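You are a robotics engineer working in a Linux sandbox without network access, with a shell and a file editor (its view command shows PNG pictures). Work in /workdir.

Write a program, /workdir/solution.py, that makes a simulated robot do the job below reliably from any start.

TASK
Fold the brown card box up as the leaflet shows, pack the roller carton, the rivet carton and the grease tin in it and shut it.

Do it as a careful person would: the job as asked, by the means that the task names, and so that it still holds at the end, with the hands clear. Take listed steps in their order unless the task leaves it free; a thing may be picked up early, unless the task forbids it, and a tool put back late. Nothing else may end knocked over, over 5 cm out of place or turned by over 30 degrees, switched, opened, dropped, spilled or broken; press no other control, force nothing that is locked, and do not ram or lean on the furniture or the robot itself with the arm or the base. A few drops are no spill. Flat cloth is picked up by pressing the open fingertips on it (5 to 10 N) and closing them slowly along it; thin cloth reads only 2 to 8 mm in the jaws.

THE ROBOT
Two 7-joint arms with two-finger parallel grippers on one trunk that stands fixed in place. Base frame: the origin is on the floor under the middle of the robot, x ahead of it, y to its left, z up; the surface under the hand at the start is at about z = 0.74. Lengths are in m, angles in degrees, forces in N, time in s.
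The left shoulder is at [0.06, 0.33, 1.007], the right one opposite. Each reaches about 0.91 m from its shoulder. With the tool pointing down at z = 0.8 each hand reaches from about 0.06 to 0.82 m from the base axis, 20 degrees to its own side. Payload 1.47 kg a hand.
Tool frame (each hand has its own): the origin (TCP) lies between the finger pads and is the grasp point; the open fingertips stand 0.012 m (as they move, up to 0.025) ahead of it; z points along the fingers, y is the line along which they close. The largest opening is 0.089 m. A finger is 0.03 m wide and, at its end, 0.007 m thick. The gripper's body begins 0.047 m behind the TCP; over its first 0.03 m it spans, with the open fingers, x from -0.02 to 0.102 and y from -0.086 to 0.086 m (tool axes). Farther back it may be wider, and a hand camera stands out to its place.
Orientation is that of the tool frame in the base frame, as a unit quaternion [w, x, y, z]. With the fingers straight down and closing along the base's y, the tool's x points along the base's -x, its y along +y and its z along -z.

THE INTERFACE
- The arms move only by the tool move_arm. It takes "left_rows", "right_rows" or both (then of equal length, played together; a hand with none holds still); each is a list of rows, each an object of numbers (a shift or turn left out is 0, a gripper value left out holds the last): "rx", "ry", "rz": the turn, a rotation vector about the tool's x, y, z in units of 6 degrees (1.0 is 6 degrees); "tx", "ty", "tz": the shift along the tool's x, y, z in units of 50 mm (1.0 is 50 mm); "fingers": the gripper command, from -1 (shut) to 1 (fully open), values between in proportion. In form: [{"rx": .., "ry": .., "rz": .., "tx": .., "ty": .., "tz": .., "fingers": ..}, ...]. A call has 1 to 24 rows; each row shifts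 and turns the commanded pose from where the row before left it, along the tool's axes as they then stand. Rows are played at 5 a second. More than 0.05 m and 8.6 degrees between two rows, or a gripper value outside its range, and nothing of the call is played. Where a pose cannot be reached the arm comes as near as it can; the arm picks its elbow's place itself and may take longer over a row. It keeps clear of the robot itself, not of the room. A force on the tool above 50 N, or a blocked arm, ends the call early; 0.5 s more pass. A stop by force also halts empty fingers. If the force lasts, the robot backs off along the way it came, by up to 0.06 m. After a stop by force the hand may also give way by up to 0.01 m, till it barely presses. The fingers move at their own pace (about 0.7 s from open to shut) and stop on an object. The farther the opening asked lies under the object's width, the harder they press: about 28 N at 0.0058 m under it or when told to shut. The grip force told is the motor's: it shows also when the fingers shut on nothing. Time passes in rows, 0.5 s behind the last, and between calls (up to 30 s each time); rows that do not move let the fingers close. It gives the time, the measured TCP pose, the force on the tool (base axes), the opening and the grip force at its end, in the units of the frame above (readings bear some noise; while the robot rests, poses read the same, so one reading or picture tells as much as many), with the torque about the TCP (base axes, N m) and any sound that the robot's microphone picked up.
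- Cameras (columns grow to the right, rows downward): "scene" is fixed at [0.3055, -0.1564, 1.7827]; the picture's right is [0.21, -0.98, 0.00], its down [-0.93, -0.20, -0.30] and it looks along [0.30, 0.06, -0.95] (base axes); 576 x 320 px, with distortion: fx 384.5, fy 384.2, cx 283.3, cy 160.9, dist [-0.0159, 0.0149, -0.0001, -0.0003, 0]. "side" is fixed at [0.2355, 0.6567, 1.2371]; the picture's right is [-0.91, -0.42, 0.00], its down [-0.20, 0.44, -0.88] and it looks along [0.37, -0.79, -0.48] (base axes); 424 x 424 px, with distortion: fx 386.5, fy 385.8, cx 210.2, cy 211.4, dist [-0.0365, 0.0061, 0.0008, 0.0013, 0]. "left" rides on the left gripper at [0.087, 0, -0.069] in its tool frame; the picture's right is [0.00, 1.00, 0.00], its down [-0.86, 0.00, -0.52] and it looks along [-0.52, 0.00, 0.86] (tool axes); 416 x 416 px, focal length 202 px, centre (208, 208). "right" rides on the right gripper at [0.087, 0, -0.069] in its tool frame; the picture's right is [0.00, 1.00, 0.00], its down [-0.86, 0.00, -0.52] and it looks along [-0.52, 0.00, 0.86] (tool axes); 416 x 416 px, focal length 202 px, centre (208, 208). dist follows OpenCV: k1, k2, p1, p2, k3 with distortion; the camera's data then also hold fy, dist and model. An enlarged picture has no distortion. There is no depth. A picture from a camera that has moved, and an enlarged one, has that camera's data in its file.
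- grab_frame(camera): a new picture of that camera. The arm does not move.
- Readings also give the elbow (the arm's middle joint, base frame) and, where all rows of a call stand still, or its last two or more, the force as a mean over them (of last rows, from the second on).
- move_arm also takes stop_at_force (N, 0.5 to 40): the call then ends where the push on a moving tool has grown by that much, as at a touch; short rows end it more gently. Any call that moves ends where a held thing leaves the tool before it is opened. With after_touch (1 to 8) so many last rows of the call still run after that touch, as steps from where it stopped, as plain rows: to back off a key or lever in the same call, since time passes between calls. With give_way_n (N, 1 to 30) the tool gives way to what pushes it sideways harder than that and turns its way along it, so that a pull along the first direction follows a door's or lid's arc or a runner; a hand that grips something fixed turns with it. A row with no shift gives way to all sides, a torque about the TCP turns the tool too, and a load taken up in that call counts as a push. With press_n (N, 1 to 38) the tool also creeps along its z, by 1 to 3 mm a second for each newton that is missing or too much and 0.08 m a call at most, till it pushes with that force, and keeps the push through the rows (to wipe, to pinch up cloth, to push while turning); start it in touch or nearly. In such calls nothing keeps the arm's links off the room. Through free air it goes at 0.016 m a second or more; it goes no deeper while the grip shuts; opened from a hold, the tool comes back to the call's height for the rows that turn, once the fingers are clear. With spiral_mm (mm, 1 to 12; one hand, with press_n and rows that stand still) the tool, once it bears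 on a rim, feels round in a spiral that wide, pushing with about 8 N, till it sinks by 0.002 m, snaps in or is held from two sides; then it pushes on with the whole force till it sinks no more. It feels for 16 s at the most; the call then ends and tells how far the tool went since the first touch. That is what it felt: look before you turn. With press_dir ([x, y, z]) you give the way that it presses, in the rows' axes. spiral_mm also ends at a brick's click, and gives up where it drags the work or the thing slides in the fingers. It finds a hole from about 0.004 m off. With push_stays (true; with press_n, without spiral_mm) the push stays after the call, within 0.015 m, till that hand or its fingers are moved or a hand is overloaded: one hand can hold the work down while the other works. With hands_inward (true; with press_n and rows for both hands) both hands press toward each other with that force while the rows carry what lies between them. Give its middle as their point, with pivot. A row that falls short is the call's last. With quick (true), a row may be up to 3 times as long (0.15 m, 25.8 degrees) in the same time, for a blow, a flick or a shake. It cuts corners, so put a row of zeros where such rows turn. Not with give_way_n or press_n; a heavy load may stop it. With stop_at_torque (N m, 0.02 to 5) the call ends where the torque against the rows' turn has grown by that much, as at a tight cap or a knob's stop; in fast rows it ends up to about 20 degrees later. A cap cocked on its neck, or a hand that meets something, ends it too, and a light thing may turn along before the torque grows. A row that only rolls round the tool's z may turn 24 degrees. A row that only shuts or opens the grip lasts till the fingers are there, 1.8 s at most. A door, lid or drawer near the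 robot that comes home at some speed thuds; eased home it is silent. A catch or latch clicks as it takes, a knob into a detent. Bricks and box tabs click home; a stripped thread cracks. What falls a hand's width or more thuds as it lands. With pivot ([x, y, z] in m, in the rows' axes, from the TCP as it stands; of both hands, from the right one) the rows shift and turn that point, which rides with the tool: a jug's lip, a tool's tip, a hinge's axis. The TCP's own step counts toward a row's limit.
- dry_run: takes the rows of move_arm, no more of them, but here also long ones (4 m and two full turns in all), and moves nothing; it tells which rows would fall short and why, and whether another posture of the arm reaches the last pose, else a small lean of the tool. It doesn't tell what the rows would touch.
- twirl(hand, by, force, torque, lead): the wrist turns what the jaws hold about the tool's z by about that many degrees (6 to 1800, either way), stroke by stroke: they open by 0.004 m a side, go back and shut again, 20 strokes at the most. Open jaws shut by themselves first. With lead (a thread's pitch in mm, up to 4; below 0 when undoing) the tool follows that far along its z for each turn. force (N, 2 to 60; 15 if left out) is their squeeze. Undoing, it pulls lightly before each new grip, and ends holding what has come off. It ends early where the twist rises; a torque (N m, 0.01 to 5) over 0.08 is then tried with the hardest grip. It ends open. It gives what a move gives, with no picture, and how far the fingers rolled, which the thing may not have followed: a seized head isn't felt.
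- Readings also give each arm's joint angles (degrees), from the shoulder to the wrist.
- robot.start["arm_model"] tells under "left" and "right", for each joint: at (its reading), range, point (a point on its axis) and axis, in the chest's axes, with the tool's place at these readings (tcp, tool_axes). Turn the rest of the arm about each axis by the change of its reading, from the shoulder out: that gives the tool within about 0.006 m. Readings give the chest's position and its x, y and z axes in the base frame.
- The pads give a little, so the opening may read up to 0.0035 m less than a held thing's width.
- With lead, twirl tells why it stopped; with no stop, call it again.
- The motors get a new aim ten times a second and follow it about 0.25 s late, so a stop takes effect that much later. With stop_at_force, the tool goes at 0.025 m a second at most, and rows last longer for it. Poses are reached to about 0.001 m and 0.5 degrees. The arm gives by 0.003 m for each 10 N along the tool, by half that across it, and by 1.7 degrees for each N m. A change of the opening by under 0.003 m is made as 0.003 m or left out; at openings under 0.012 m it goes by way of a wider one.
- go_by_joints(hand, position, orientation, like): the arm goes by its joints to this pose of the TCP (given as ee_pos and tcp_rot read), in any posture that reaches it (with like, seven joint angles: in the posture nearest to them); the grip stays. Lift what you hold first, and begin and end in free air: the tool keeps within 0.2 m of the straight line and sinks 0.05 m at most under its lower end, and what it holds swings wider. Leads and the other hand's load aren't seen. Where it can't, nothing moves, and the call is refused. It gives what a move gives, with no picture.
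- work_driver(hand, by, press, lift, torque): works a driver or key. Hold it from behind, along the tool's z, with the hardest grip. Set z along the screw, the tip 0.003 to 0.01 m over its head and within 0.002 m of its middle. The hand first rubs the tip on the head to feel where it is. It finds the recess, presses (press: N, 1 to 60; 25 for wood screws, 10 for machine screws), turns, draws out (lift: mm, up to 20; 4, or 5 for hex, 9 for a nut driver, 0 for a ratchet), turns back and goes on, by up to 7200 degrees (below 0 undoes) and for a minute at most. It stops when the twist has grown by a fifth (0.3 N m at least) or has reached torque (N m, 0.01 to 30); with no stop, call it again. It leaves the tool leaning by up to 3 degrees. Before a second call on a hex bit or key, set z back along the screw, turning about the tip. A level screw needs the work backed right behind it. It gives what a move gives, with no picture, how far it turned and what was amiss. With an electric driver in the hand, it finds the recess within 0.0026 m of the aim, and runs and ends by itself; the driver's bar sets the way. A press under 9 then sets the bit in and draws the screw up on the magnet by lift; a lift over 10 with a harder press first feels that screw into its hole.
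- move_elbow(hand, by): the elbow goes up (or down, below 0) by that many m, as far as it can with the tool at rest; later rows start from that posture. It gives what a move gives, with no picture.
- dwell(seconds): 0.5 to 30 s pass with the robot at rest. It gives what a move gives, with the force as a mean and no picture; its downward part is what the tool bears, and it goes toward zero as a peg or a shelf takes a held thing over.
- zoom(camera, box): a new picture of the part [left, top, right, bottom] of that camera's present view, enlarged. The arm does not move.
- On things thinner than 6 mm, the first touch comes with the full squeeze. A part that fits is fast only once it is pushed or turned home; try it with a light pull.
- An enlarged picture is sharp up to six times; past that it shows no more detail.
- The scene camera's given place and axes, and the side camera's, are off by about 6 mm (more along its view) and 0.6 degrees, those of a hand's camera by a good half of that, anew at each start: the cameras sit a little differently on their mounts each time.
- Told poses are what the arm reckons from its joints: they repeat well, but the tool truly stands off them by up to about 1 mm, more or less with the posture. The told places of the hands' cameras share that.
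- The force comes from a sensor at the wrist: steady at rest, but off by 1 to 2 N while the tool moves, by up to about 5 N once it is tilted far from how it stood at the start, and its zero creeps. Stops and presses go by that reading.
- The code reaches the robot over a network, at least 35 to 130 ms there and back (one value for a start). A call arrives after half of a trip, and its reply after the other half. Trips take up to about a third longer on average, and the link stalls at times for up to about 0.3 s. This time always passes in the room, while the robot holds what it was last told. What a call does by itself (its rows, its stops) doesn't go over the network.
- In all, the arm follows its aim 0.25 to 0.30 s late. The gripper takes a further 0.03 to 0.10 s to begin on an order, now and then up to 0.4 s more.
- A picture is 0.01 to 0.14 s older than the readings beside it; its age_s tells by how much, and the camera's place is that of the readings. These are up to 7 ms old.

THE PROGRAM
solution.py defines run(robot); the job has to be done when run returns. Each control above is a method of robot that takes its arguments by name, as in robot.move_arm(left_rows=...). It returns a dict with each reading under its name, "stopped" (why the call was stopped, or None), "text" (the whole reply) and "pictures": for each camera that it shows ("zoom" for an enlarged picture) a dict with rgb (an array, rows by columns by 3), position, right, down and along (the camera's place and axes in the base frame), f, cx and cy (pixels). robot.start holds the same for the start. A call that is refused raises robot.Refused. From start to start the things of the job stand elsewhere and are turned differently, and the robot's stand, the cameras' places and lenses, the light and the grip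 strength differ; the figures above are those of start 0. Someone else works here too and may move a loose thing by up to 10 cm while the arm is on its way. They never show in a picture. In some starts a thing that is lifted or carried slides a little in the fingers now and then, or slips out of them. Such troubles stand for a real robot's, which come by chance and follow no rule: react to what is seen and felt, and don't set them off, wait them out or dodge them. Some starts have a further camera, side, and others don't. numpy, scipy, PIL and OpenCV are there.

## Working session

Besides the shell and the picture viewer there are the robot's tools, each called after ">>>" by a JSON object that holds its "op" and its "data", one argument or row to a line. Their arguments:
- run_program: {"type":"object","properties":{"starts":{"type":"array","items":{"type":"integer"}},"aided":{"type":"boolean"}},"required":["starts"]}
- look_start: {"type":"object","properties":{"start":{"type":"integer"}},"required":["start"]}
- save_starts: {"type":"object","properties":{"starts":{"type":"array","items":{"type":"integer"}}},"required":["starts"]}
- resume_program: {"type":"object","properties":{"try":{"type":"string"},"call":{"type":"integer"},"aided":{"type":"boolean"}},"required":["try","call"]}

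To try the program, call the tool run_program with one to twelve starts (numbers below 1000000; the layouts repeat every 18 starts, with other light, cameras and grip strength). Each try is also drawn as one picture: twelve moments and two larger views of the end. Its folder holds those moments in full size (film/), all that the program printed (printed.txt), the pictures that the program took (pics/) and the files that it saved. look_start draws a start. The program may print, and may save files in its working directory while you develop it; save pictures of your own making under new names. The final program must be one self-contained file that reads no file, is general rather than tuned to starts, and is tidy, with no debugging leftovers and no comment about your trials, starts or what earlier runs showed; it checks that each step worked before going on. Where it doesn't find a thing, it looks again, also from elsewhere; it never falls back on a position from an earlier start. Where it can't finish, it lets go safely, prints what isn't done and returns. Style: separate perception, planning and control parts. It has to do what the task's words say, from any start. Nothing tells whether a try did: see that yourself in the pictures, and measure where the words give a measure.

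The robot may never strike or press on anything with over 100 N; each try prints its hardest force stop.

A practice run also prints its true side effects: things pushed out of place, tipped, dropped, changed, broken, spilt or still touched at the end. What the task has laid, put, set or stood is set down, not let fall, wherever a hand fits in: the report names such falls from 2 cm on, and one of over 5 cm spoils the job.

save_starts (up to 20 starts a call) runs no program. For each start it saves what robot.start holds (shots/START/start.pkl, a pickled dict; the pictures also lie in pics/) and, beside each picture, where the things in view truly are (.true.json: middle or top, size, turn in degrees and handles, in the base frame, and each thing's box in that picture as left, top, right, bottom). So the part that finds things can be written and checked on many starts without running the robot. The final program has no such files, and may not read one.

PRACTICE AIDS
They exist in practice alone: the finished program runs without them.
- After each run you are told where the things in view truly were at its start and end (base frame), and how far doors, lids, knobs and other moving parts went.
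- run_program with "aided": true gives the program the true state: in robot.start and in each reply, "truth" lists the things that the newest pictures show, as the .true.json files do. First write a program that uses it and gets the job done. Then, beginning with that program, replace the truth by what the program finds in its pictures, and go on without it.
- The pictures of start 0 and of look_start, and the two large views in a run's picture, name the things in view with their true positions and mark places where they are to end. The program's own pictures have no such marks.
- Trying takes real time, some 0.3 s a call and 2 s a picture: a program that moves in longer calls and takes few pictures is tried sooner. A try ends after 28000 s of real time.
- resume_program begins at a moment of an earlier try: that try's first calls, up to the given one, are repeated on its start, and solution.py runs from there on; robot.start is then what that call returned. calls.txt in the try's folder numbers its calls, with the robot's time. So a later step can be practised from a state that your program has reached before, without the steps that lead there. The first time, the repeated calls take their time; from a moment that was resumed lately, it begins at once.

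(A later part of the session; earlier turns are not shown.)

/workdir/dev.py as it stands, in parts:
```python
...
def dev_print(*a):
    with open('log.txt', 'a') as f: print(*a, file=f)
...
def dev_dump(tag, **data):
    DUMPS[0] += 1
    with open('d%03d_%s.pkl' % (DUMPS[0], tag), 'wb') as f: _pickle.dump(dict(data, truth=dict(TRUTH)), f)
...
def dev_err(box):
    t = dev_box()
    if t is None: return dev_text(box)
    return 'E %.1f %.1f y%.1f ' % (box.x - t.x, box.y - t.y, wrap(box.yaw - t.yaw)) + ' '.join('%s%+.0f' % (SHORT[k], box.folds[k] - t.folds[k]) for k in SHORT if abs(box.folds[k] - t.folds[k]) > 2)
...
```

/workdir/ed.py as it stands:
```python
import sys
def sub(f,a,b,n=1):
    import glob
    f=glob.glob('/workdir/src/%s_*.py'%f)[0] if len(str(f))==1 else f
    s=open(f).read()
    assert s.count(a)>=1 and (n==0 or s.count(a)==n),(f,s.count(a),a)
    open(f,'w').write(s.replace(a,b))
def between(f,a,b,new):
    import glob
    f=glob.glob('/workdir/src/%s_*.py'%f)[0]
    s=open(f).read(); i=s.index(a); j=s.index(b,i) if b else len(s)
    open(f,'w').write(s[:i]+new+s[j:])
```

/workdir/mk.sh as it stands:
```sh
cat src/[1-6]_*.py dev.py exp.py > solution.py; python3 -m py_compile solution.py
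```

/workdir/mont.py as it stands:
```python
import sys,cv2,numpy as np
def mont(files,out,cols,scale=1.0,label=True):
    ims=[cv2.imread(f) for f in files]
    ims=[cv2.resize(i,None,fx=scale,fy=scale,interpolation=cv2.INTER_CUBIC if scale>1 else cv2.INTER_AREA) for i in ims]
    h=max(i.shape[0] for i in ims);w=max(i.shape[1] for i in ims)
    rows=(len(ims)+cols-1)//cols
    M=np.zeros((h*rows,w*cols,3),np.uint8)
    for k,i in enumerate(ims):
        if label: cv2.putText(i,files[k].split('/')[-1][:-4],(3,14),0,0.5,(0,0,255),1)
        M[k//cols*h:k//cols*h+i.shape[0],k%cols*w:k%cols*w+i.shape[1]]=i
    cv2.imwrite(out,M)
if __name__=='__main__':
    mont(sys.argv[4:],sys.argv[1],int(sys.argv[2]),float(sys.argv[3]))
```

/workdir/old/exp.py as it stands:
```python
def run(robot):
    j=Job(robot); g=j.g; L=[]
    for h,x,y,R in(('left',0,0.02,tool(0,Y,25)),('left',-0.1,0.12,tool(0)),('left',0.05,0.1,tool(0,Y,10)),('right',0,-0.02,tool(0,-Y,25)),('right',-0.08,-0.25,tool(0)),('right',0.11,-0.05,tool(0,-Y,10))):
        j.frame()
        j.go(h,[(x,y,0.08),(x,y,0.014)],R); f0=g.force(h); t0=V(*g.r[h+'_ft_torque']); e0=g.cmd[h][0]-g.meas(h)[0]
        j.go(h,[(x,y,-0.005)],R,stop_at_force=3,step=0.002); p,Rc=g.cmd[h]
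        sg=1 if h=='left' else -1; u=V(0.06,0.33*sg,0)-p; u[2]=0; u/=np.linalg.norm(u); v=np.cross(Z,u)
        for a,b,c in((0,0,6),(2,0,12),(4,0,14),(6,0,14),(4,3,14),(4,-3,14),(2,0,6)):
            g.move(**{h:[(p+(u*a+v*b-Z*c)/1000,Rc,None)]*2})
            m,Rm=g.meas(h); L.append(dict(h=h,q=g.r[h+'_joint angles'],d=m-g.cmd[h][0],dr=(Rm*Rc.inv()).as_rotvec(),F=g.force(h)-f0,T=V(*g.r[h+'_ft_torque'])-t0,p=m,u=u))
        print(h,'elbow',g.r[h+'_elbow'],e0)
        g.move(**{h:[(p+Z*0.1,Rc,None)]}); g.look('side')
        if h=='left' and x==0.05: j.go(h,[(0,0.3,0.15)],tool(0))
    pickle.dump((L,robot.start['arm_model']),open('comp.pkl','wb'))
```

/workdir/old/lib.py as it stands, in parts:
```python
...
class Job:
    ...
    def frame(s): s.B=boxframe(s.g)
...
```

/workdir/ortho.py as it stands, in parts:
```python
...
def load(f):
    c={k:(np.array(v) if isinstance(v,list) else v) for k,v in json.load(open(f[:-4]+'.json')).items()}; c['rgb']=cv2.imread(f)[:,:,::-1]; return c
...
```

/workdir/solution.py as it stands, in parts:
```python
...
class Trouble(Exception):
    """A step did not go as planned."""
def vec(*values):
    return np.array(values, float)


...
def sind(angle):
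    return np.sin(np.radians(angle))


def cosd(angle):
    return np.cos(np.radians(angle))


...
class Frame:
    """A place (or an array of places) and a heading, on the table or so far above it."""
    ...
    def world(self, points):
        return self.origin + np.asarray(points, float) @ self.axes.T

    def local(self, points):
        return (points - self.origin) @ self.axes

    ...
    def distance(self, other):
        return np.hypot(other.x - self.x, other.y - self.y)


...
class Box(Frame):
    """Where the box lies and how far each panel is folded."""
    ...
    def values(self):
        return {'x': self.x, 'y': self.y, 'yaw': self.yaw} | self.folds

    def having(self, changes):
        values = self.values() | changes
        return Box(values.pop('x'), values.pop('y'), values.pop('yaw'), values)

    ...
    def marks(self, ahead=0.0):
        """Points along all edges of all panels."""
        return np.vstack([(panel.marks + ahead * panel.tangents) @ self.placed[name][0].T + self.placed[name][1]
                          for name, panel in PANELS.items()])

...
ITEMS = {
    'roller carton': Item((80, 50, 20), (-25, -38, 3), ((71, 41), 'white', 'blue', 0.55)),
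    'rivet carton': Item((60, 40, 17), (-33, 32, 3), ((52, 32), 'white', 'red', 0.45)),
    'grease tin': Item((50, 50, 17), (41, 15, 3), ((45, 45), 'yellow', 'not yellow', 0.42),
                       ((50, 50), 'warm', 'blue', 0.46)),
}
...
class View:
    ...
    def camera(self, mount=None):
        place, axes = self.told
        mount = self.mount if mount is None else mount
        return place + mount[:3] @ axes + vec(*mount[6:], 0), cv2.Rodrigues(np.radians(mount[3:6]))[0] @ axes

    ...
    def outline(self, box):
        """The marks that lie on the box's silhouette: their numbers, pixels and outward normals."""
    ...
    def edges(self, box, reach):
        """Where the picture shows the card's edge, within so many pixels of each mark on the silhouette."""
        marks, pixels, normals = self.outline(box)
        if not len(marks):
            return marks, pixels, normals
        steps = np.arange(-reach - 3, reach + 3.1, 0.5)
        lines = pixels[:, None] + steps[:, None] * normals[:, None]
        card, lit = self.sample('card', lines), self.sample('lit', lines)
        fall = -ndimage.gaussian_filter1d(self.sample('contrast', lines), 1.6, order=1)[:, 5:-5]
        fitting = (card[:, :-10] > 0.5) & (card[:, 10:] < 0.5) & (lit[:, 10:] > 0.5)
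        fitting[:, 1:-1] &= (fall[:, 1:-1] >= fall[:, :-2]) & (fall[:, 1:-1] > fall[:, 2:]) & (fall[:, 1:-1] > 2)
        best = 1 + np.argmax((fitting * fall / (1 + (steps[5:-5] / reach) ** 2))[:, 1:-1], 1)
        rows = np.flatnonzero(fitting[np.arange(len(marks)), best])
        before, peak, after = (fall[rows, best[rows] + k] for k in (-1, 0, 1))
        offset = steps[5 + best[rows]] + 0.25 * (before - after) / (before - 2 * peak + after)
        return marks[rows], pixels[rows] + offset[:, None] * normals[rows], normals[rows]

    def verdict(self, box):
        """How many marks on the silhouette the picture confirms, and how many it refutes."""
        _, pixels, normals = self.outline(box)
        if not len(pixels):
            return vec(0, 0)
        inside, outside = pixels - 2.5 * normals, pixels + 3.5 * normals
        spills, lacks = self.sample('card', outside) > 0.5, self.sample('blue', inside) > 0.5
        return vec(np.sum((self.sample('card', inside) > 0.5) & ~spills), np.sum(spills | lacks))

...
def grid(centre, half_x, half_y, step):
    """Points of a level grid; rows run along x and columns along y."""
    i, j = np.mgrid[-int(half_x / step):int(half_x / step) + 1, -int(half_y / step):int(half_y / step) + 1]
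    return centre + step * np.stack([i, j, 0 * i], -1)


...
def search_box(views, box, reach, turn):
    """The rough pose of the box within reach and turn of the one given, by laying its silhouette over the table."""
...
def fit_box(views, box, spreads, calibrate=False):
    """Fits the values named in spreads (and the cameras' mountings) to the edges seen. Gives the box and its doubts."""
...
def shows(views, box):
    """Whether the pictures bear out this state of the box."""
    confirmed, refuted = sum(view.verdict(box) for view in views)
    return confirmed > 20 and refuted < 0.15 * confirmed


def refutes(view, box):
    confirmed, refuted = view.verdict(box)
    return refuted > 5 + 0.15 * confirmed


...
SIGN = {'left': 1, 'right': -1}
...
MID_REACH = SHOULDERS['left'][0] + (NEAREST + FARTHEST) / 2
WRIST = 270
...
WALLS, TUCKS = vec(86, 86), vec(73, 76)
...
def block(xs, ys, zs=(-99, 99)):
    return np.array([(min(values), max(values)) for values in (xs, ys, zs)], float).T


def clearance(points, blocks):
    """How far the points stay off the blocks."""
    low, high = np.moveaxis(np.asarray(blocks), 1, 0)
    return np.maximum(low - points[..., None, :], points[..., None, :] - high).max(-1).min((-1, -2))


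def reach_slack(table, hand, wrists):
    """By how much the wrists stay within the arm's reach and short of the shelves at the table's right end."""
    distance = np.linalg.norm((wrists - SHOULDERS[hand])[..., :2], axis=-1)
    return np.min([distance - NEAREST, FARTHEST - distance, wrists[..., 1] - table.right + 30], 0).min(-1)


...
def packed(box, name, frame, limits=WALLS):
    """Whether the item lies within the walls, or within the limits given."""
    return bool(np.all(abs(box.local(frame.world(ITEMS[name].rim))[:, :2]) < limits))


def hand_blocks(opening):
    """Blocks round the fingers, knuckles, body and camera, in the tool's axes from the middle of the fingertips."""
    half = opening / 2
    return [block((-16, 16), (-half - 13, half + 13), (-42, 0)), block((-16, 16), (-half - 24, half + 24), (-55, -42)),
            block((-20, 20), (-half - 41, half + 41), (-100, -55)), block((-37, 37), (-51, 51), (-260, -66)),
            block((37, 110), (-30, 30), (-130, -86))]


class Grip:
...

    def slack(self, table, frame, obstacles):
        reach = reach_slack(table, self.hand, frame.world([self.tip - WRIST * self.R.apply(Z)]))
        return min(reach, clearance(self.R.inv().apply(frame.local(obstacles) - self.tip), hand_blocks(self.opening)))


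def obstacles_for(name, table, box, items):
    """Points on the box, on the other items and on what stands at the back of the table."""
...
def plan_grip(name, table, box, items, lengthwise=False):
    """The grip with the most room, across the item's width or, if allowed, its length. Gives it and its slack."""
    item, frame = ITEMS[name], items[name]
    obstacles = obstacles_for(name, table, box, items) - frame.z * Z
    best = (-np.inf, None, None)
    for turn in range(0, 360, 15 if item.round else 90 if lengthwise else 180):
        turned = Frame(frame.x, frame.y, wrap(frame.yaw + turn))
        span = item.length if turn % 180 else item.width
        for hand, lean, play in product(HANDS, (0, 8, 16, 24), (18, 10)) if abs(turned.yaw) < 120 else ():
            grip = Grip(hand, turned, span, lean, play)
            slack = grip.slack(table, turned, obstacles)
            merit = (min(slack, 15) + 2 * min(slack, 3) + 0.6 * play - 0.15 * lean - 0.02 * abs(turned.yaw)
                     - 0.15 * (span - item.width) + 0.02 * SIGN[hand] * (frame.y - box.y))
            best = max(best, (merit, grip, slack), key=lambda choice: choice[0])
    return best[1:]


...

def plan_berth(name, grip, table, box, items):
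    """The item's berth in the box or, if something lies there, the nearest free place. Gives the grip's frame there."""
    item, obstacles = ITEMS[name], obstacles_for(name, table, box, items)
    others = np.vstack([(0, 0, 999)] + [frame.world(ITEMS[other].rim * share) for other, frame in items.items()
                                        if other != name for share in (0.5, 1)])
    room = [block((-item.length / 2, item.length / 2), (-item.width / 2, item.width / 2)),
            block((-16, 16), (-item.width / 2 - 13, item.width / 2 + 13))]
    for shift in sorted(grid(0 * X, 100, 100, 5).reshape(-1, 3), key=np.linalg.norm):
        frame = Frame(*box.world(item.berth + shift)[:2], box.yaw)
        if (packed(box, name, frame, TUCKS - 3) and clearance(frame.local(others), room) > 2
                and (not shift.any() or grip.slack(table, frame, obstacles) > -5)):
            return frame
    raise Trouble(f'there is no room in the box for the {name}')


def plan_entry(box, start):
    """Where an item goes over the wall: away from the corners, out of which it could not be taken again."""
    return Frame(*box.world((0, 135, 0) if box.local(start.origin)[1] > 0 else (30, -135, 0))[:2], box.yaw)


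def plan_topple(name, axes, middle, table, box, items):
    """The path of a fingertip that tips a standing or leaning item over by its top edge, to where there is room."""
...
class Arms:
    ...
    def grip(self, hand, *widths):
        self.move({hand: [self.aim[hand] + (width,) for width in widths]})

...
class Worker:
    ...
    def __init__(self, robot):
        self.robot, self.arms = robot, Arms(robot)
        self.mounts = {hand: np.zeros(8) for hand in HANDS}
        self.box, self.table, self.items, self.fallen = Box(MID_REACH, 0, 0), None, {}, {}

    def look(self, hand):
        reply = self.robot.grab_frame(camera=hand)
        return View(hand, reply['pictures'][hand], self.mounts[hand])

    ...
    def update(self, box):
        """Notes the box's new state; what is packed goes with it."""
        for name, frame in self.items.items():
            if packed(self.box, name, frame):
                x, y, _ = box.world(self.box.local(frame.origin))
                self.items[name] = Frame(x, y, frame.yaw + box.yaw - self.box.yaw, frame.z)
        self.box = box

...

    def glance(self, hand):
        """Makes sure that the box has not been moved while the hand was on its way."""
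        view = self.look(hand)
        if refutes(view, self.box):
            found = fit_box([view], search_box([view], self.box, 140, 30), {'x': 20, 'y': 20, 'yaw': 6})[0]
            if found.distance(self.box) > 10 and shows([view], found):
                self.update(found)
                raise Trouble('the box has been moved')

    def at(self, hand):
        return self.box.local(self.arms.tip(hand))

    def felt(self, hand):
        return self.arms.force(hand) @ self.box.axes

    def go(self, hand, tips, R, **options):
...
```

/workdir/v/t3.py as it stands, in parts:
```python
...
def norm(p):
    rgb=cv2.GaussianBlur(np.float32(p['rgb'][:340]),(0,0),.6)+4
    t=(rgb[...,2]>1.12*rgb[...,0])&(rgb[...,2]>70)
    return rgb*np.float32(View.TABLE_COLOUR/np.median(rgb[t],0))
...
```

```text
truly, at the start (base frame, m): brown card box middle [0.482, -0.108, 0.741], turned 175.0 degrees; roller carton middle [0.381, 0.12, 0.75], turned -74.0 degrees; brown card box inside top [0.481, -0.11, 0.743], turned 175.0 degrees; rivet carton middle [0.635, 0.121, 0.748], turned 140.0 degrees; grease tin middle [0.401, -0.562, 0.748], turned 168.0 degrees; brown card box right back ear middle [0.358, -0.215, 0.741], turned to 0.0 degrees (shut 90.0, open 0.0); brown card box right front ear middle [0.38, 0.019, 0.741], turned to -0.0 degrees (shut 90.0, open 0.0); brown card box back wall middle [0.471, -0.226, 0.741], turned to -0.0 degrees (shut 90.0, open 0.0); brown card box right lid wing middle [0.358, -0.333, 0.741], turned to 0.0 degrees (shut 90.0, open 0.0); brown card box lid middle [0.461, -0.339, 0.741], turned to 0.0 degrees (shut 90.0, open 0.0); brown card box wall top middle [0.495, 0.039, 0.741], turned to -0.0 degrees (shut 90.0, open 0.0); brown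 card box front wall middle [0.492, 0.009, 0.741], turned to -0.0 degrees (shut 90.0, open 0.0); brown card box inner wall middle [0.498, 0.069, 0.741], turned to -0.0 degrees (shut 90.0, open 0.0); brown card box right side middle [0.369, -0.098, 0.741], turned to 0.0 degrees (shut 90.0, open 0.0); brown card box left back ear middle [0.584, -0.236, 0.741], turned to 0.0 degrees (shut 90.0, open 0.0); brown card box left lid wing middle [0.563, -0.351, 0.741], turned to 0.0 degrees (shut 90.0, open 0.0)
truly, at the end (base frame, m): brown card box middle [0.491, -0.015, 0.741], turned -178.0 degrees; roller carton middle [0.468, -0.054, 0.753], turned 2.0 degrees; brown card box inside top [0.491, -0.017, 0.743], turned -178.0 degrees; rivet carton middle [0.456, 0.015, 0.751], turned -178.0 degrees; grease tin middle [0.531, 0.007, 0.751], turned 170.0 degrees; brown card box wall top middle [0.488, 0.073, 0.795], turned to 84.9 degrees (shut 90.0, open 0.0); brown card box lid flap middle [0.489, 0.065, 0.771], turned to 87.1 degrees (shut 90.0, open 0.0); brown card box front wall middle [0.488, 0.076, 0.768], turned to 89.5 degrees (shut 90.0, open 0.0); brown card box inner wall middle [0.488, 0.069, 0.769], turned to 94.3 degrees (shut 90.0, open 0.0); brown card box left front ear middle [0.546, 0.075, 0.768], turned to 89.6 degrees (shut 90.0, open 0.0); brown card box lid middle [0.491, -0.022, 0.794], turned to 92.7 degrees (shut 90.0, open 0.0); brown card box right front ear middle [0.431, 0.071, 0.768], turned to 89.6 degrees (shut 90.0, open 0.0); brown card box left lid wing middle [0.571, -0.017, 0.773], turned to 96.6 degrees (shut 90.0, open 0.0); brown card box right lid wing middle [0.411, -0.021, 0.773], turned to 95.2 degrees (shut 90.0, open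 0.0); brown card box left side middle [0.578, -0.013, 0.768], turned to 89.6 degrees (shut 90.0, open 0.0); leaflet middle [0.734, -0.175, 0.887], turned -90.0 degrees
truly, parts that move: brown card box right back ear turns from 90 (shut) to 0 (open) degrees: 0 at the start, -40.7 to 151.9 on the way, 89 at the end; brown card box right front ear turns from 90 (shut) to 0 (open) degrees: -0 at the start, -40.7 to 154.1 on the way, 89.6 at the end; brown card box back wall turns from 90 (shut) to 0 (open) degrees: -0 at the start, -0.2 to 90.5 on the way, 90.5 at the end; brown card box right lid wing turns from 90 (shut) to 0 (open) degrees: 0 at the start, 0 to 159 on the way, 95.2 at the end; brown card box lid turns from 90 (shut) to 0 (open) degrees: 0 at the start, -0.7 to 92.7 on the way, 92.7 at the end; brown card box wall top turns from 90 (shut) to 0 (open) degrees: -0 at the start, -0 to 151.9 on the way, 84.9 at the end; brown card box front wall turns from 90 (shut) to 0 (open) degrees: -0 at the start, -0.1 to 89.9 on the way, 89.5 at the end; brown card box inner wall turns from 90 (shut) to 0 (open) degrees: -0 at the start, -1 to 106.8 on the way, 94.3 at the end
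fold the near wing: the box has been moved
fold the near wing: the box has been moved
fold the near wing: the box has been moved
fold the near wing: the box has been moved
fold the near wing: the box has been moved
fold the near wing: the box has been moved
fold the near wing: the box has been moved
The box is folded, packed and shut.

start 230: the program ran to its end; ended at 1006 s after 584 calls; force stops 0; side effects: none; picture: runs/062_start230/film.png
truly, at the start (base frame, m): brown card box middle [0.466, -0.02, 0.741], turned 179.0 degrees; roller carton middle [0.488, 0.237, 0.75], turned 129.0 degrees; brown card box inside top [0.466, -0.021, 0.743], turned 179.0 degrees; rivet carton middle [0.604, 0.211, 0.748], turned 4.0 degrees; grease tin middle [0.569, -0.472, 0.748], turned -10.0 degrees; brown card box lid middle [0.461, -0.251, 0.741], turned to 0.0 degrees (shut 90.0, open 0.0); brown card box left lid wing middle [0.564, -0.257, 0.741], turned to 0.0 degrees (shut 90.0, open 0.0); brown card box lid flap middle [0.459, -0.359, 0.741], turned to 0.0 degrees (shut 90.0, open 0.0); brown card box inner wall middle [0.47, 0.158, 0.741], turned to -0.0 degrees (shut 90.0, open 0.0); brown card box wall top middle [0.47, 0.128, 0.741], turned to -0.0 degrees (shut 90.0, open 0.0); brown card box front wall middle [0.469, 0.099, 0.741], turned to -0.0 degrees (shut 90.0, open 0.0); brown card box back wall middle [0.464, -0.138, 0.741], turned to -0.0 degrees (shut 90.0, open 0.0); brown card box right lid wing middle [0.358, -0.252, 0.741], turned to 0.0 degrees (shut 90.0, open 0.0); brown card box right front ear middle [0.356, 0.1, 0.741], turned to -0.0 degrees (shut 90.0, open 0.0); brown card box left back ear middle [0.577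, -0.14, 0.741], turned to 0.0 degrees (shut 90.0, open 0.0); leaflet middle [0.734, -0.125, 0.887], turned -90.0 degrees
truly, at the end (base frame, m): brown card box middle [0.49, -0.033, 0.741], turned -180.0 degrees; roller carton middle [0.467, -0.07, 0.753], turned -180.0 degrees; brown card box inside top [0.49, -0.034, 0.743], turned -180.0 degrees; rivet carton middle [0.457, 0.001, 0.751], turned 0.0 degrees; grease tin middle [0.53, -0.02, 0.751], turned -10.0 degrees; brown card box wall top middle [0.49, 0.056, 0.795], turned to 83.9 degrees (shut 90.0, open 0.0); brown card box lid flap middle [0.49, 0.048, 0.772], turned to 87.2 degrees (shut 90.0, open 0.0); brown card box front wall middle [0.49, 0.059, 0.768], turned to 89.5 degrees (shut 90.0, open 0.0); brown card box inner wall middle [0.49, 0.052, 0.769], turned to 95.3 degrees (shut 90.0, open 0.0); brown card box lid middle [0.49, -0.04, 0.794], turned to 92.5 degrees (shut 90.0, open 0.0); brown card box right front ear middle [0.432, 0.056, 0.768], turned to 89.6 degrees (shut 90.0, open 0.0); brown card box left front ear middle [0.547, 0.056, 0.768], turned to 89.6 degrees (shut 90.0, open 0.0); brown card box left lid wing middle [0.57, -0.036, 0.774], turned to 96.6 degrees (shut 90.0, open 0.0); brown card box right lid wing middle [0.41, -0.037, 0.773], turned to 96.2 degrees (shut 90.0, open 0.0); brown card box left side middle [0.576, -0.032, 0.768], turned to 90.3 degrees (shut 90.0, open 0.0); brown card box right side middle [0.403, -0.033, 0.768], turned to 89.8 degrees (shut 90.0, open 0.0)
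truly, parts that move: brown card box lid turns from 90 (shut) to 0 (open) degrees: 0 at the start, -0.7 to 92.5 on the way, 92.5 at the end; brown card box left lid wing turns from 90 (shut) to 0 (open) degrees: 0 at the start, 0 to 161.4 on the way, 96.6 at the end; brown card box lid flap turns from 90 (shut) to 0 (open) degrees: 0 at the start, 0 to 131.3 on the way, 87.2 at the end; brown card box inner wall turns from 90 (shut) to 0 (open) degrees: -0 at the start, -1 to 106.3 on the way, 95.3 at the end; brown card box wall top turns from 90 (shut) to 0 (open) degrees: -0 at the start, -0 to 152.1 on the way, 83.9 at the end; brown card box front wall turns from 90 (shut) to 0 (open) degrees: -0 at the start, -0.1 to 89.9 on the way, 89.5 at the end; brown card box back wall turns from 90 (shut) to 0 (open) degrees: -0 at the start, -0.2 to 90.5 on the way, 90.5 at the end; brown card box right lid wing turns from 90 (shut) to 0 (open) degrees: 0 at the start, 0 to 160.7 on the way, 96.2 at the end
The box is folded, packed and shut.

start 231: the program ran to its end; ended at 1061 s after 593 calls; force stops 0; side effects: none; picture: runs/062_start231/film.png
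truly, at the start (base frame, m): brown card box middle [0.542, 0.094, 0.741], turned 171.0 degrees; roller carton middle [0.755, 0.258, 0.75], turned 66.0 degrees; brown card box inside top [0.542, 0.092, 0.743], turned 171.0 degrees; rivet carton middle [0.467, 0.348, 0.748], turned 129.0 degrees; grease tin middle [0.502, -0.332, 0.748], turned -179.0 degrees; brown card box right lid wing middle [0.406, -0.123, 0.741], turned to 0.0 degrees (shut 90.0, open 0.0); brown card box lid middle [0.508, -0.135, 0.741], turned to 0.0 degrees (shut 90.0, open 0.0); brown card box right back ear middle [0.413, -0.006, 0.741], turned to 0.0 degrees (shut 90.0, open 0.0); brown card box back wall middle [0.525, -0.023, 0.741], turned to -0.0 degrees (shut 90.0, open 0.0); brown card box right front ear middle [0.448, 0.227, 0.741], turned to -0.0 degrees (shut 90.0, open 0.0); brown card box lid flap middle [0.492, -0.242, 0.741], turned to 0.0 degrees (shut 90.0, open 0.0); brown card box inner wall middle [0.568, 0.27, 0.741], turned to -0.0 degrees (shut 90.0, open 0.0); brown card box left lid wing middle [0.609, -0.153, 0.741], turned to 0.0 degrees (shut 90.0, open 0.0); brown card box wall top middle [0.564, 0.241, 0.741], turned to -0.0 degrees (shut 90.0, open 0.0); brown card box front wall middle [0.56, 0.211, 0.741], turned to -0.0 degrees (shut 90.0, open 0.0); brown card box left back ear middle [0.636, -0.039, 0.741], turned to 0.0 degrees (shut 90.0, open 0.0)
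truly, at the end (base frame, m): brown card box middle [0.503, 0.084, 0.741], turned 176.0 degrees; roller carton middle [0.475, 0.048, 0.753], turned 176.0 degrees; brown card box inside top [0.503, 0.083, 0.743], turned 176.0 degrees; rivet carton middle [0.471, 0.119, 0.751], turned 176.0 degrees; grease tin middle [0.546, 0.095, 0.751], turned -168.0 degrees; brown card box wall top middle [0.509, 0.173, 0.795], turned to 84.3 degrees (shut 90.0, open 0.0); brown card box lid flap middle [0.509, 0.164, 0.771], turned to 87.0 degrees (shut 90.0, open 0.0); brown card box front wall middle [0.51, 0.176, 0.768], turned to 89.5 degrees (shut 90.0, open 0.0); brown card box inner wall middle [0.509, 0.169, 0.769], turned to 94.9 degrees (shut 90.0, open 0.0); brown card box right front ear middle [0.452, 0.176, 0.768], turned to 89.6 degrees (shut 90.0, open 0.0); brown card box lid middle [0.503, 0.077, 0.794], turned to 92.8 degrees (shut 90.0, open 0.0); brown card box left front ear middle [0.567, 0.169, 0.768], turned to 89.6 degrees (shut 90.0, open 0.0); brown card box right lid wing middle [0.423, 0.086, 0.773], turned to 95.4 degrees (shut 90.0, open 0.0); brown card box left lid wing middle [0.582, 0.075, 0.773], turned to 97.4 degrees (shut 90.0, open 0.0); brown card box right side middle [0.417, 0.09, 0.768], turned to 89.5 degrees (shut 90.0, open 0.0); brown card box back wall middle [0.497, -0.008, 0.768], turned to 87.7 degrees (shut 90.0, open 0.0)
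truly, parts that move: brown card box right lid wing turns from 90 (shut) to 0 (open) degrees: 0 at the start, -0.2 to 159.3 on the way, 95.4 at the end; brown card box lid turns from 90 (shut) to 0 (open) degrees: 0 at the start, -0.7 to 92.8 on the way, 92.8 at the end; brown card box right back ear turns from 90 (shut) to 0 (open) degrees: 0 at the start, -27.9 to 153.6 on the way, 90.2 at the end; brown card box back wall turns from 90 (shut) to 0 (open) degrees: -0 at the start, -0.1 to 87.7 on the way, 87.7 at the end; brown card box right front ear turns from 90 (shut) to 0 (open) degrees: -0 at the start, -27.9 to 152.2 on the way, 89.6 at the end; brown card box lid flap turns from 90 (shut) to 0 (open) degrees: 0 at the start, 0 to 131.6 on the way, 87 at the end; brown card box inner wall turns from 90 (shut) to 0 (open) degrees: -0 at the start, -1 to 107.6 on the way, 94.9 at the end; brown card box left lid wing turns from 90 (shut) to 0 (open) degrees: 0 at the start, 0 to 162.7 on the way, 97.4 at the end
fold the far side: something is in the way
The box is folded, packed and shut.

start 232: the program ran to its end; ended at 987 s after 583 calls; force stops 0; side effects: none; picture: runs/062_start232/film.png
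truly, at the start (base frame, m): brown card box middle [0.544, 0.086, 0.741], turned -178.0 degrees; roller carton middle [0.494, 0.382, 0.75], turned -102.0 degrees; brown card box inside top [0.544, 0.084, 0.743], turned -178.0 degrees; rivet carton middle [0.756, 0.304, 0.748], turned -128.0 degrees; grease tin middle [0.552, -0.371, 0.748], turned 0.0 degrees; brown card box right front ear middle [0.427, 0.199, 0.741], turned to -0.0 degrees (shut 90.0, open 0.0); brown card box wall top middle [0.539, 0.234, 0.741], turned to -0.0 degrees (shut 90.0, open 0.0); brown card box inner wall middle [0.537, 0.263, 0.741], turned to -0.0 degrees (shut 90.0, open 0.0); brown card box front wall middle [0.54, 0.204, 0.741], turned to -0.0 degrees (shut 90.0, open 0.0); brown card box right side middle [0.431, 0.082, 0.741], turned to -0.0 degrees (shut 90.0, open 0.0); brown card box right lid wing middle [0.45, -0.152, 0.741], turned to 0.0 degrees (shut 90.0, open 0.0); brown card box lid middle [0.553, -0.145, 0.741], turned to 0.0 degrees (shut 90.0, open 0.0); brown card box right back ear middle [0.436, -0.036, 0.741], turned to 0.0 degrees (shut 90.0, open 0.0); brown card box back wall middle [0.549, -0.032, 0.741], turned to -0.0 degrees (shut 90.0, open 0.0); brown card box left front ear middle [0.653, 0.208, 0.741], turned to -0.0 degrees (shut 90.0, open 0.0); brown card box lid flap middle [0.557, -0.253, 0.741], turned to 0.0 degrees (shut 90.0, open 0.0)
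truly, at the end (base frame, m): brown card box middle [0.584, 0.067, 0.741], turned -179.0 degrees; roller carton middle [0.559, 0.028, 0.753], turned -179.0 degrees; brown card box inside top [0.584, 0.065, 0.743], turned -179.0 degrees; rivet carton middle [0.551, 0.097, 0.751], turned -179.0 degrees; grease tin middle [0.624, 0.082, 0.751], turned 1.0 degrees; brown card box wall top middle [0.582, 0.156, 0.795], turned to 86.1 degrees (shut 90.0, open 0.0); brown card box lid flap middle [0.582, 0.147, 0.772], turned to 87.1 degrees (shut 90.0, open 0.0); brown card box front wall middle [0.582, 0.159, 0.768], turned to 89.5 degrees (shut 90.0, open 0.0); brown card box inner wall middle [0.582, 0.152, 0.769], turned to 93.1 degrees (shut 90.0, open 0.0); brown card box left front ear middle [0.639, 0.157, 0.768], turned to 89.6 degrees (shut 90.0, open 0.0); brown card box lid middle [0.584, 0.06, 0.794], turned to 92.6 degrees (shut 90.0, open 0.0); brown card box right front ear middle [0.525, 0.154, 0.768], turned to 89.6 degrees (shut 90.0, open 0.0); brown card box left lid wing middle [0.663, 0.065, 0.773], turned to 97.6 degrees (shut 90.0, open 0.0); brown card box right lid wing middle [0.504, 0.062, 0.773], turned to 96.3 degrees (shut 90.0, open 0.0); brown card box left side middle [0.67, 0.069, 0.768], turned to 89.9 degrees (shut 90.0, open 0.0); brown card box back wall middle [0.585, -0.026, 0.768], turned to 87.7 degrees (shut 90.0, open 0.0)
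truly, parts that move: brown card box right front ear turns from 90 (shut) to 0 (open) degrees: -0 at the start, -28 to 151 on the way, 89.6 at the end; brown card box wall top turns from 90 (shut) to 0 (open) degrees: -0 at the start, -0 to 153 on the way, 86.1 at the end; brown card box inner wall turns from 90 (shut) to 0 (open) degrees: -0 at the start, -1 to 107.8 on the way, 93.1 at the end; brown card box front wall turns from 90 (shut) to 0 (open) degrees: -0 at the start, -0.1 to 89.9 on the way, 89.5 at the end; brown card box right side turns from 90 (shut) to 0 (open) degrees: -0 at the start, -0.2 to 146.9 on the way, 90.4 at the end; brown card box right lid wing turns from 90 (shut) to 0 (open) degrees: 0 at the start, 0 to 160.9 on the way, 96.3 at the end; brown card box lid turns from 90 (shut) to 0 (open) degrees: 0 at the start, -0.7 to 92.6 on the way, 92.6 at the end; brown card box right back ear turns from 90 (shut) to 0 (open) degrees: 0 at the start, -27.9 to 152.2 on the way, 88.1 at the end
The box is folded, packed and shut.
```

```bash
cd /workdir
grep grab runs/062_start229/calls.txt | awk '$2>640 && $2<760{printf "%s:%s ",$1,$2}'; echo; ls runs/062_start229/pics/*.png | awk -F/ '{print $NF}' | awk -F_ '$1>400 && $1<520' | tr '\n' ' '; echo; grep grab runs/062_start231/calls.txt | awk '$2<200{printf "%s:%s ",$1,$2}'; echo;  ls runs/062_start231/pics/*.png | awk -F/ '{print $NF}' | awk -F_ '$1<150' | tr '\n' ' '
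```

```text
359:657.8 360:658.0 365:665.8 369:670.9 375:677.1 376:677.3 381:685.0 385:690.2 391:697.2 392:697.3 397:705.7 401:711.0 407:718.0 408:718.2 413:726.5 417:731.6 423:737.8 424:738.0 429:745.8 433:750.9 439:757.8 440:758.0 
406_left.png 407_right.png 412_left.png 416_left.png 422_left.png 423_right.png 428_left.png 432_left.png 439_left.png 440_right.png 445_left.png 449_left.png 455_left.png 456_right.png 461_left.png 466_left.png 472_left.png 473_right.png 478_left.png 482_left.png 488_left.png 489_right.png 494_left.png 499_left.png 505_left.png 506_right.png 511_left.png 515_left.png 
4:5.4 5:5.5 9:16.2 10:16.3 16:25.6 17:25.7 22:43.4 30:55.2 31:55.3 36:65.0 49:87.2 50:87.3 55:94.7 59:99.6 60:99.7 64:104.7 70:114.6 71:114.7 74:118.7 78:123.7 81:126.4 85:131.0 111:184.8 112:184.9 115:189.7 119:195.5 122:198.4 
000_left.png 000_right.png 000_scene.png 000_side.png 005_left.png 006_right.png 012_left.png 013_right.png 020_left.png 021_right.png 028_left.png 038_left.png 039_right.png 045_right.png 062_left.png 063_right.png 069_left.png 074_left.png 075_right.png 080_right.png 087_left.png 088_right.png 092_right.png 096_right.png 100_left.png 104_left.png 136_left.png 137_right.png 140_right.png 145_right.png 148_left.png 
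```

```bash
cd /workdir && P=runs/062_start229/pics; Q=runs/062_start231/pics; python3 mont.py v/a.png 4 0.72 $P/406_left.png $P/407_right.png $P/412_left.png $P/416_left.png $Q/063_right.png $Q/069_left.png $Q/074_left.png $Q/080_right.png; sed -n '340,376p' runs/062_start229/calls.txt | awk '{printf "%s:%s:%s ",$1,$2,substr($4,1,4)}'; echo; sed -n '48,72p' runs/062_start231/calls.txt | awk '{printf "%s:%s:%s ",$1,$2,substr($4,1,4)}'
```

```text
340:620.0:move 341:621.7:move 342:622.8:dwel 343:624.1:move 344:629.6:move 345:632.2:dwel 346:633.1:move 347:635.7:dwel 348:636.6:move 349:639.2:dwel 350:640.1:move 351:646.7:dwel 352:649.6:move 353:650.5:move 354:652.0:move 355:653.4:move 356:655.1:go_b 357:656.5:go_b 358:657.7:dwel 359:657.8:grab 360:658.0:grab 361:662.1:go_b 362:663.3:dwel 363:664.5:go_b 364:665.7:dwel 365:665.8:grab 366:667.3:move 367:669.0:move 368:670.8:move 369:670.9:grab 370:672.0:move 371:673.3:move 372:674.6:go_b 373:675.9:go_b 374:677.0:dwel 375:677.1:grab 376:677.3:grab 
48:87.2:dwel 49:87.2:grab 50:87.3:grab 51:91.1:go_b 52:92.2:dwel 53:93.5:go_b 54:94.6:dwel 55:94.7:grab 56:96.1:move 57:97.8:move 58:99.5:move 59:99.6:grab 60:99.7:grab 61:101.1:move 62:102.8:move 63:104.6:move 64:104.7:grab 65:109.5:move 66:111.0:move 67:112.2:go_b 68:113.5:go_b 69:114.5:dwel 70:114.6:grab 71:114.7:grab 72:117.5:go_b 
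```

View /workdir/v/a.png

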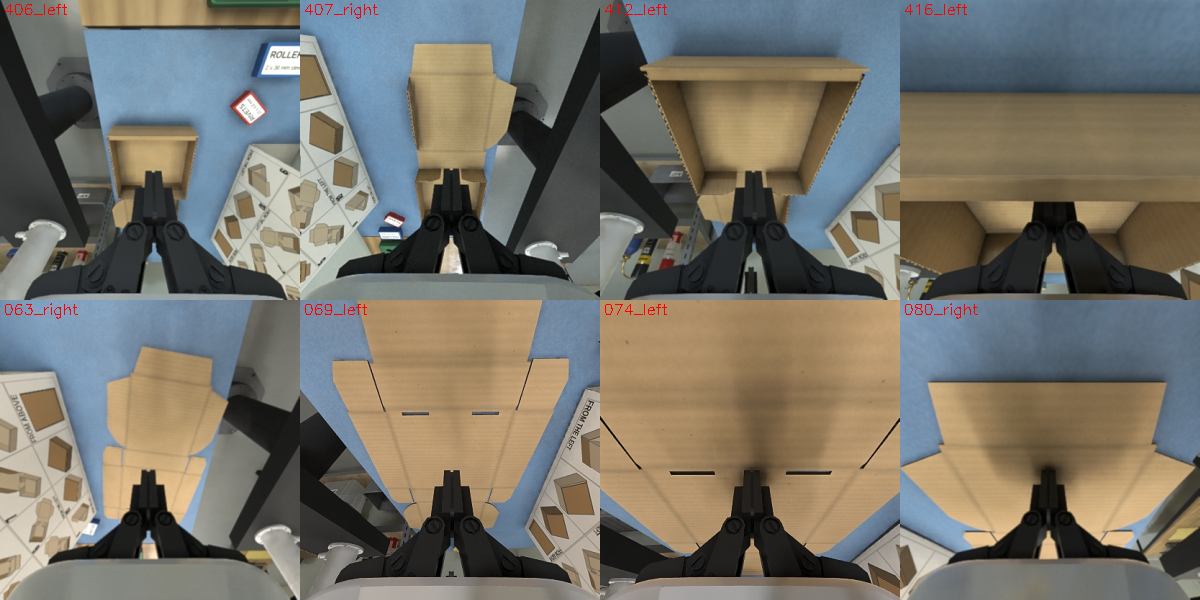

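```bash
cd /workdir && Q=runs/062_start231/pics; python3 mont.py v/a.png 4 0.72 $Q/020_left.png $Q/028_left.png $Q/038_left.png $Q/045_right.png; sed -n '17,38p' runs/062_start231/calls.txt | awk '{printf "%s:%s:%s ",$1,$2,substr($4,1,4)}'; echo; grep -h " glance" runs/06[01]*/log.txt runs/05[1-4]*/log.txt | awk '{gsub(/[\[\]]/," "); c=$4+0; r=$5+0; if (c>20 && r<0.25*c) print}' | cut -c1-70 | head -20; grep -h " glance" runs/06[01]*/log.txt | wc -l
```

```text
17:25.7:grab 18:37.6:move 19:41.5:go_b 20:42.3:move 21:43.4:dwel 22:43.4:grab 23:45.0:move 24:46.8:move 25:48.0:move 26:48.9:go_b 27:50.1:move 28:54.0:go_b 29:55.1:dwel 30:55.2:grab 31:55.3:grab 32:60.3:move 33:63.0:go_b 34:63.9:move 35:65.0:dwel 36:65.0:grab 37:66.3:move 38:68.1:move 
   glance  49. 22.   78.  7.  556.7 -36.7 y7.4 
   glance  102.  24.   104.  22.  487.6 -41.3 y-0.8 ns91 fs92 nfe89 ff
   glance   3. 24.   26.  0.  440.3 -16.0 y-0.5 ns90 fs92 nfe90 ffe91 
   glance  104.  23.   103.  22.  536.6 -5.0 y-0.7 ns91 fs90 nfe89 ffe
   glance  47. 14.   54. 13.  492.5 -13.9 y1.4 ns90 fs90 nfe88 ffe90 n
   glance  40. 36.   78. 15.  544.7 87.7 y2.1 
   glance  100.  22.   107.  22.  535.8 5.0 y-0.3 ns91 fs90 nfe90 ffe9
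   glance  109.  23.   109.  22.  550.6 18.4 y-3.7 ns90 fs91 nfe90 ffe
   glance  38. 11.   44.  8.  532.8 12.3 y-1.5 ns90 fs91 nfe91 ffe89 n
   glance  32. 12.   40.  9.  538.0 10.1 y-2.2 ns90 fs91 nfe91 ffe89 n
   glance  106.  23.   104.  23.  E -1.3 -1.0 y0.6 
   glance  102.  21.   102.  21.  E -0.9 0.5 y-0.2 nfe+2 ffe+3
   glance  100.  21.   105.  21.  E -0.3 2.4 y-0.2 wt-3 iw+4
   glance  101.  22.   99. 23.  E -1.2 0.5 y-0.2 
   glance  60. 18.   62. 15.  E -4.4 0.1 y0.7 nfe-3 ffe-4 nbe-2 fw+45 
   glance  123.  24.   125.  24.  485.4 109.5 y-1.2 ns92 fs91 nfe91 ff
   glance  116.  24.   117.  24.  489.7 -11.4 y-1.6 ns91 fs90 nfe89 ff
23
```

View /workdir/v/a.png

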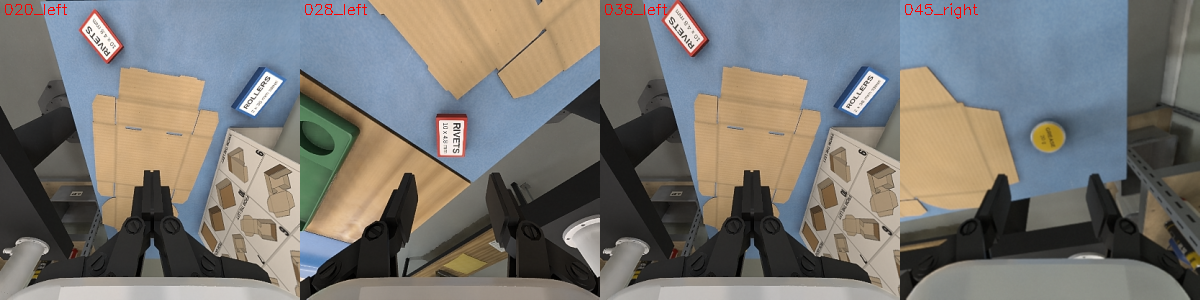

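```bash
cd /workdir && python3 - <<'E'
from ed import *
sub(2,'''        _, pixels, normals = self.outline(box)
        if not len(pixels):
            return vec(0, 0)
        inside, outside = pixels - 2.5 * normals, pixels + 3.5 * normals
''','''        marks, pixels, normals = self.outline(box)
        if not len(marks):
            return vec(0, 0)
        nearness = 200 / np.linalg.norm(box.marks()[marks] - self.camera()[0], axis=1, keepdims=True).clip(50, 200)
        inside, outside = pixels - 2.5 * nearness * normals, pixels + 3.5 * nearness * normals
''')
between(5,"    def glance(self, hand):","    def at(self, hand):",'''    def glance(self, hand):
        """Makes sure that the box has not been moved while the hand was on its way.

        Once the view from above has cleared up a doubt about a place, that doubt is not raised again.
        """
        view = self.look(hand)
        dev_dump('glance', pic=PICS[hand], hand=hand, mount=self.mounts[hand], box=self.box.values(), z=self.at(hand)[2])  #dev
        if refutes(view, self.box) and not (self.doubted and self.doubted.distance(self.box) < 4):
            found = fit_box([view], search_box([view], self.box, 140, 30), {'x': 20, 'y': 20, 'yaw': 6})[0]
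            dev_print('   glance', view.verdict(self.box), view.verdict(found), dev_err(found))  #dev
            if found.distance(self.box) > 10 and shows([view], found):
                self.doubted = self.box
                raise Trouble('the box seems to have been moved')

''')
sub(5,'''        self.box, self.table, self.items, self.fallen = Box(MID_REACH, 0, 0), None, {}, {}
''','''        self.box, self.doubted, self.table = Box(MID_REACH, 0, 0), None, None
        self.items, self.fallen = {}, {}
''')
E
sh mk.sh; cat > v/g2.py <<'E'
import sys,pickle,glob; sys.path.insert(0,'.')
old={}; exec(open('old/final062.py').read(),old)
exec(open('solution.py').read())
from multiprocessing import Pool
def one(f):
    D=pickle.load(open(f,'rb')); out=[]
    rng=np.random.default_rng(len(f)+int(f.split('/d')[-1][:3]))
    a=rng.uniform(0,360); 
    for ns in (old,globals()):
        v=ns['View'](D['hand'],D['pic'],D['mount']); b=ns['Box'](0,0,0).having(D['box'])
        s=b.having({'x':b.x+50*cosd(a),'y':b.y+50*sind(a)})
        out+=[ns['refutes'](v,b),ns['refutes'](v,s)]
    alarm=lambda b:(lambda fd: fd.distance(b)>10 and shows([v],fd))(fit_box([v],search_box([v],b,140,30),{'x':20,'y':20,'yaw':6})[0])
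    out+=[out[2] and alarm(b), out[3] and rng.random()<.15 and 1+alarm(s)]
    return [D['z']>60]+out
fs=sorted(sum([glob.glob('runs/%s*/d*_glance.pkl'%r) for r in sys.argv[1:]],[]))
with Pool(6) as p: R=np.array(p.map(one,fs),int)
for high in (1,0):
    r=R[R[:,0]==high]; print('high' if high else 'low',len(r),'old false/true refutes',r[:,1].sum(),r[:,2].sum(),'new',r[:,3].sum(),r[:,4].sum(),'false alarms',r[:,5].sum(),'shift found',(r[:,6]==2).sum(),'of',(r[:,6]>0).sum())
E
time python3 v/g2.py 054 060 061
```

```text
high 568 old false/true refutes 14 568 new 14 568 false alarms 0 shift found 74 of 78
low 484 old false/true refutes 21 467 new 15 462 false alarms 0 shift found 25 of 73
real	0m55.831s
user	1m43.519s
sys	0m5.153s
```

```bash
cd /workdir && python3 - <<'E'
from ed import *
sub(3,'''    def slack(self, table, frame, obstacles):
        reach = reach_slack(table, self.hand, frame.world([self.tip - WRIST * self.R.apply(Z)]))
        return min(reach, clearance(self.R.inv().apply(frame.local(obstacles) - self.tip), hand_blocks(self.opening)))
''','''    def reach(self, table, frame):
        return reach_slack(table, self.hand, frame.world([self.tip - WRIST * self.R.apply(Z)]))

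    def slack(self, table, frame, obstacles):
        room = clearance(self.R.inv().apply(frame.local(obstacles) - self.tip), hand_blocks(self.opening))
        return min(room, self.reach(table, frame))
''')
sub(3,'''    best = (-np.inf, None, None)
''','''    berth, best = Frame(*box.world(item.berth)[:2], box.yaw), (-np.inf, None, None)
''')
sub(3,'''                     - 0.15 * (span - item.width) + 0.02 * SIGN[hand] * (frame.y - box.y))
''','''                     - 0.15 * (span - item.width) + 0.02 * SIGN[hand] * (frame.y - box.y)
                     + 0.3 * min(grip.reach(table, berth), 0))
''')
between(3,"def plan_berth(","def plan_entry(",'''def plan_berth(name, grip, table, box, items):
    """The item's berth in the box or, if something lies there, a free place near it. Gives the grip's frame there."""
    item, obstacles = ITEMS[name], obstacles_for(name, table, box, items)
    others = np.vstack([(0, 0, 999)] + [frame.world(ITEMS[other].rim * share) for other, frame in items.items()
                                        if other != name for share in (0.5, 1)])
    room = [block((-item.length / 2, item.length / 2), (-item.width / 2, item.width / 2)),
            block((-16, 16), (-item.width / 2 - 13, item.width / 2 + 13))]

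    def merit(frame):
        shift = np.linalg.norm(box.local(frame.origin) - item.berth)
        return min(grip.slack(table, frame, obstacles), 0) - 0.5 * shift

    frames = [Frame(x, y, box.yaw) for x, y, _ in box.world(grid(item.berth, 100, 100, 5).reshape(-1, 3))]
    free = [frame for frame in frames
            if packed(box, name, frame, TUCKS - 3) and clearance(frame.local(others), room) > 2]
    if not free:
        raise Trouble(f'there is no room in the box for the {name}')
    return max(free, key=merit)


''')
sub(1,"(-25, -38, 3)","(-25, -40, 0)")
sub(1,"(-33, 32, 3)","(-33, 32, 0)")
sub(1,"(41, 15, 3)","(41, 18, 0)")
E
sh mk.sh; cat > v/b1.py <<'E'
import sys,pickle,glob,time; sys.path.insert(0,'.')
old={}; exec(open('old/final062.py').read(),old)
exec(open('solution.py').read())
from multiprocessing import Pool
def one(f):
    S=pickle.load(open(f,'rb'))
    if not S['step'].startswith('pack'): return
    name=S['step'][9:]; res=[]
    if name not in S['items']: return
    for ns in (old,globals()):
        t=ns['Table'].__new__(ns['Table']); t.__dict__.update(S['table']); b=ns['Box'](0,0,0).having(S['box'])
        it={k:ns['Frame'](*v) for k,v in S['items'].items()}
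        t0=time.time()
        g,sl=ns['plan_grip'](name,t,b,it)
        try: fr=ns['plan_berth'](name,g,t,b,it)
        except Exception as e: res.append('none'); continue
        res.append((g.hand[0],round(float(g.frame.yaw)),round(float(np.degrees(np.arccos(-g.R.apply(Z)[2])))),round(float(sl)),tuple(int(v) for v in (b.local(fr.origin)-ns['ITEMS'][name].berth)[:2].round()),round(float(g.slack(t,fr,ns['obstacles_for'](name,t,b,it))))))
    return f[9:17],name[:5],res,round(time.time()-t0,1)
fs=sorted(sum([glob.glob('runs/%s*/state_*.pkl'%r) for r in sys.argv[1:]],[]))
with Pool(6) as p: R=[r for r in p.map(one,fs) if r]
print(len(R),'max time',max(r[3] for r in R))
for n in ('rolle','rivet','greas'): print(n,sorted(r[2][1][5] for r in R if r[1]==n))
for r in R:
    o,n=r[2]
    if o=='none' or o[:3]!=n[:3] or n[4]!=(0,0): print(*r[:3])
E
python3 v/b1.py 060 061
```

```text
50 max time 1.0
rolle [-4, -4, -2, -2, -2, -2, -2, -1, -1, -1, -1, -1, -1, -1, -1, 0]
rivet [-2, -2, -1, -1, -1, -1, -1, 0, 0, 0, 0, 0, 0, 0, 1]
greas [-4, 1, 1, 1, 1, 2, 2, 2, 2, 2, 2, 2, 2, 2, 2, 2, 2, 3, 3]
start210 greas [('r', 0, 0, 104, (0, 0), -9), ('r', 0, 8, 104, (0, 0), 1)]
start210 greas [('r', 0, 0, 103, (0, 0), -9), ('r', 0, 8, 103, (0, 0), 1)]
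start210 greas [('r', 0, 0, 98, (0, 0), -10), ('r', 0, 8, 107, (0, 0), 1)]
start220 greas [('r', 0, 0, 14, (0, 0), -4), ('r', 15, 8, 16, (0, 0), 1)]
```

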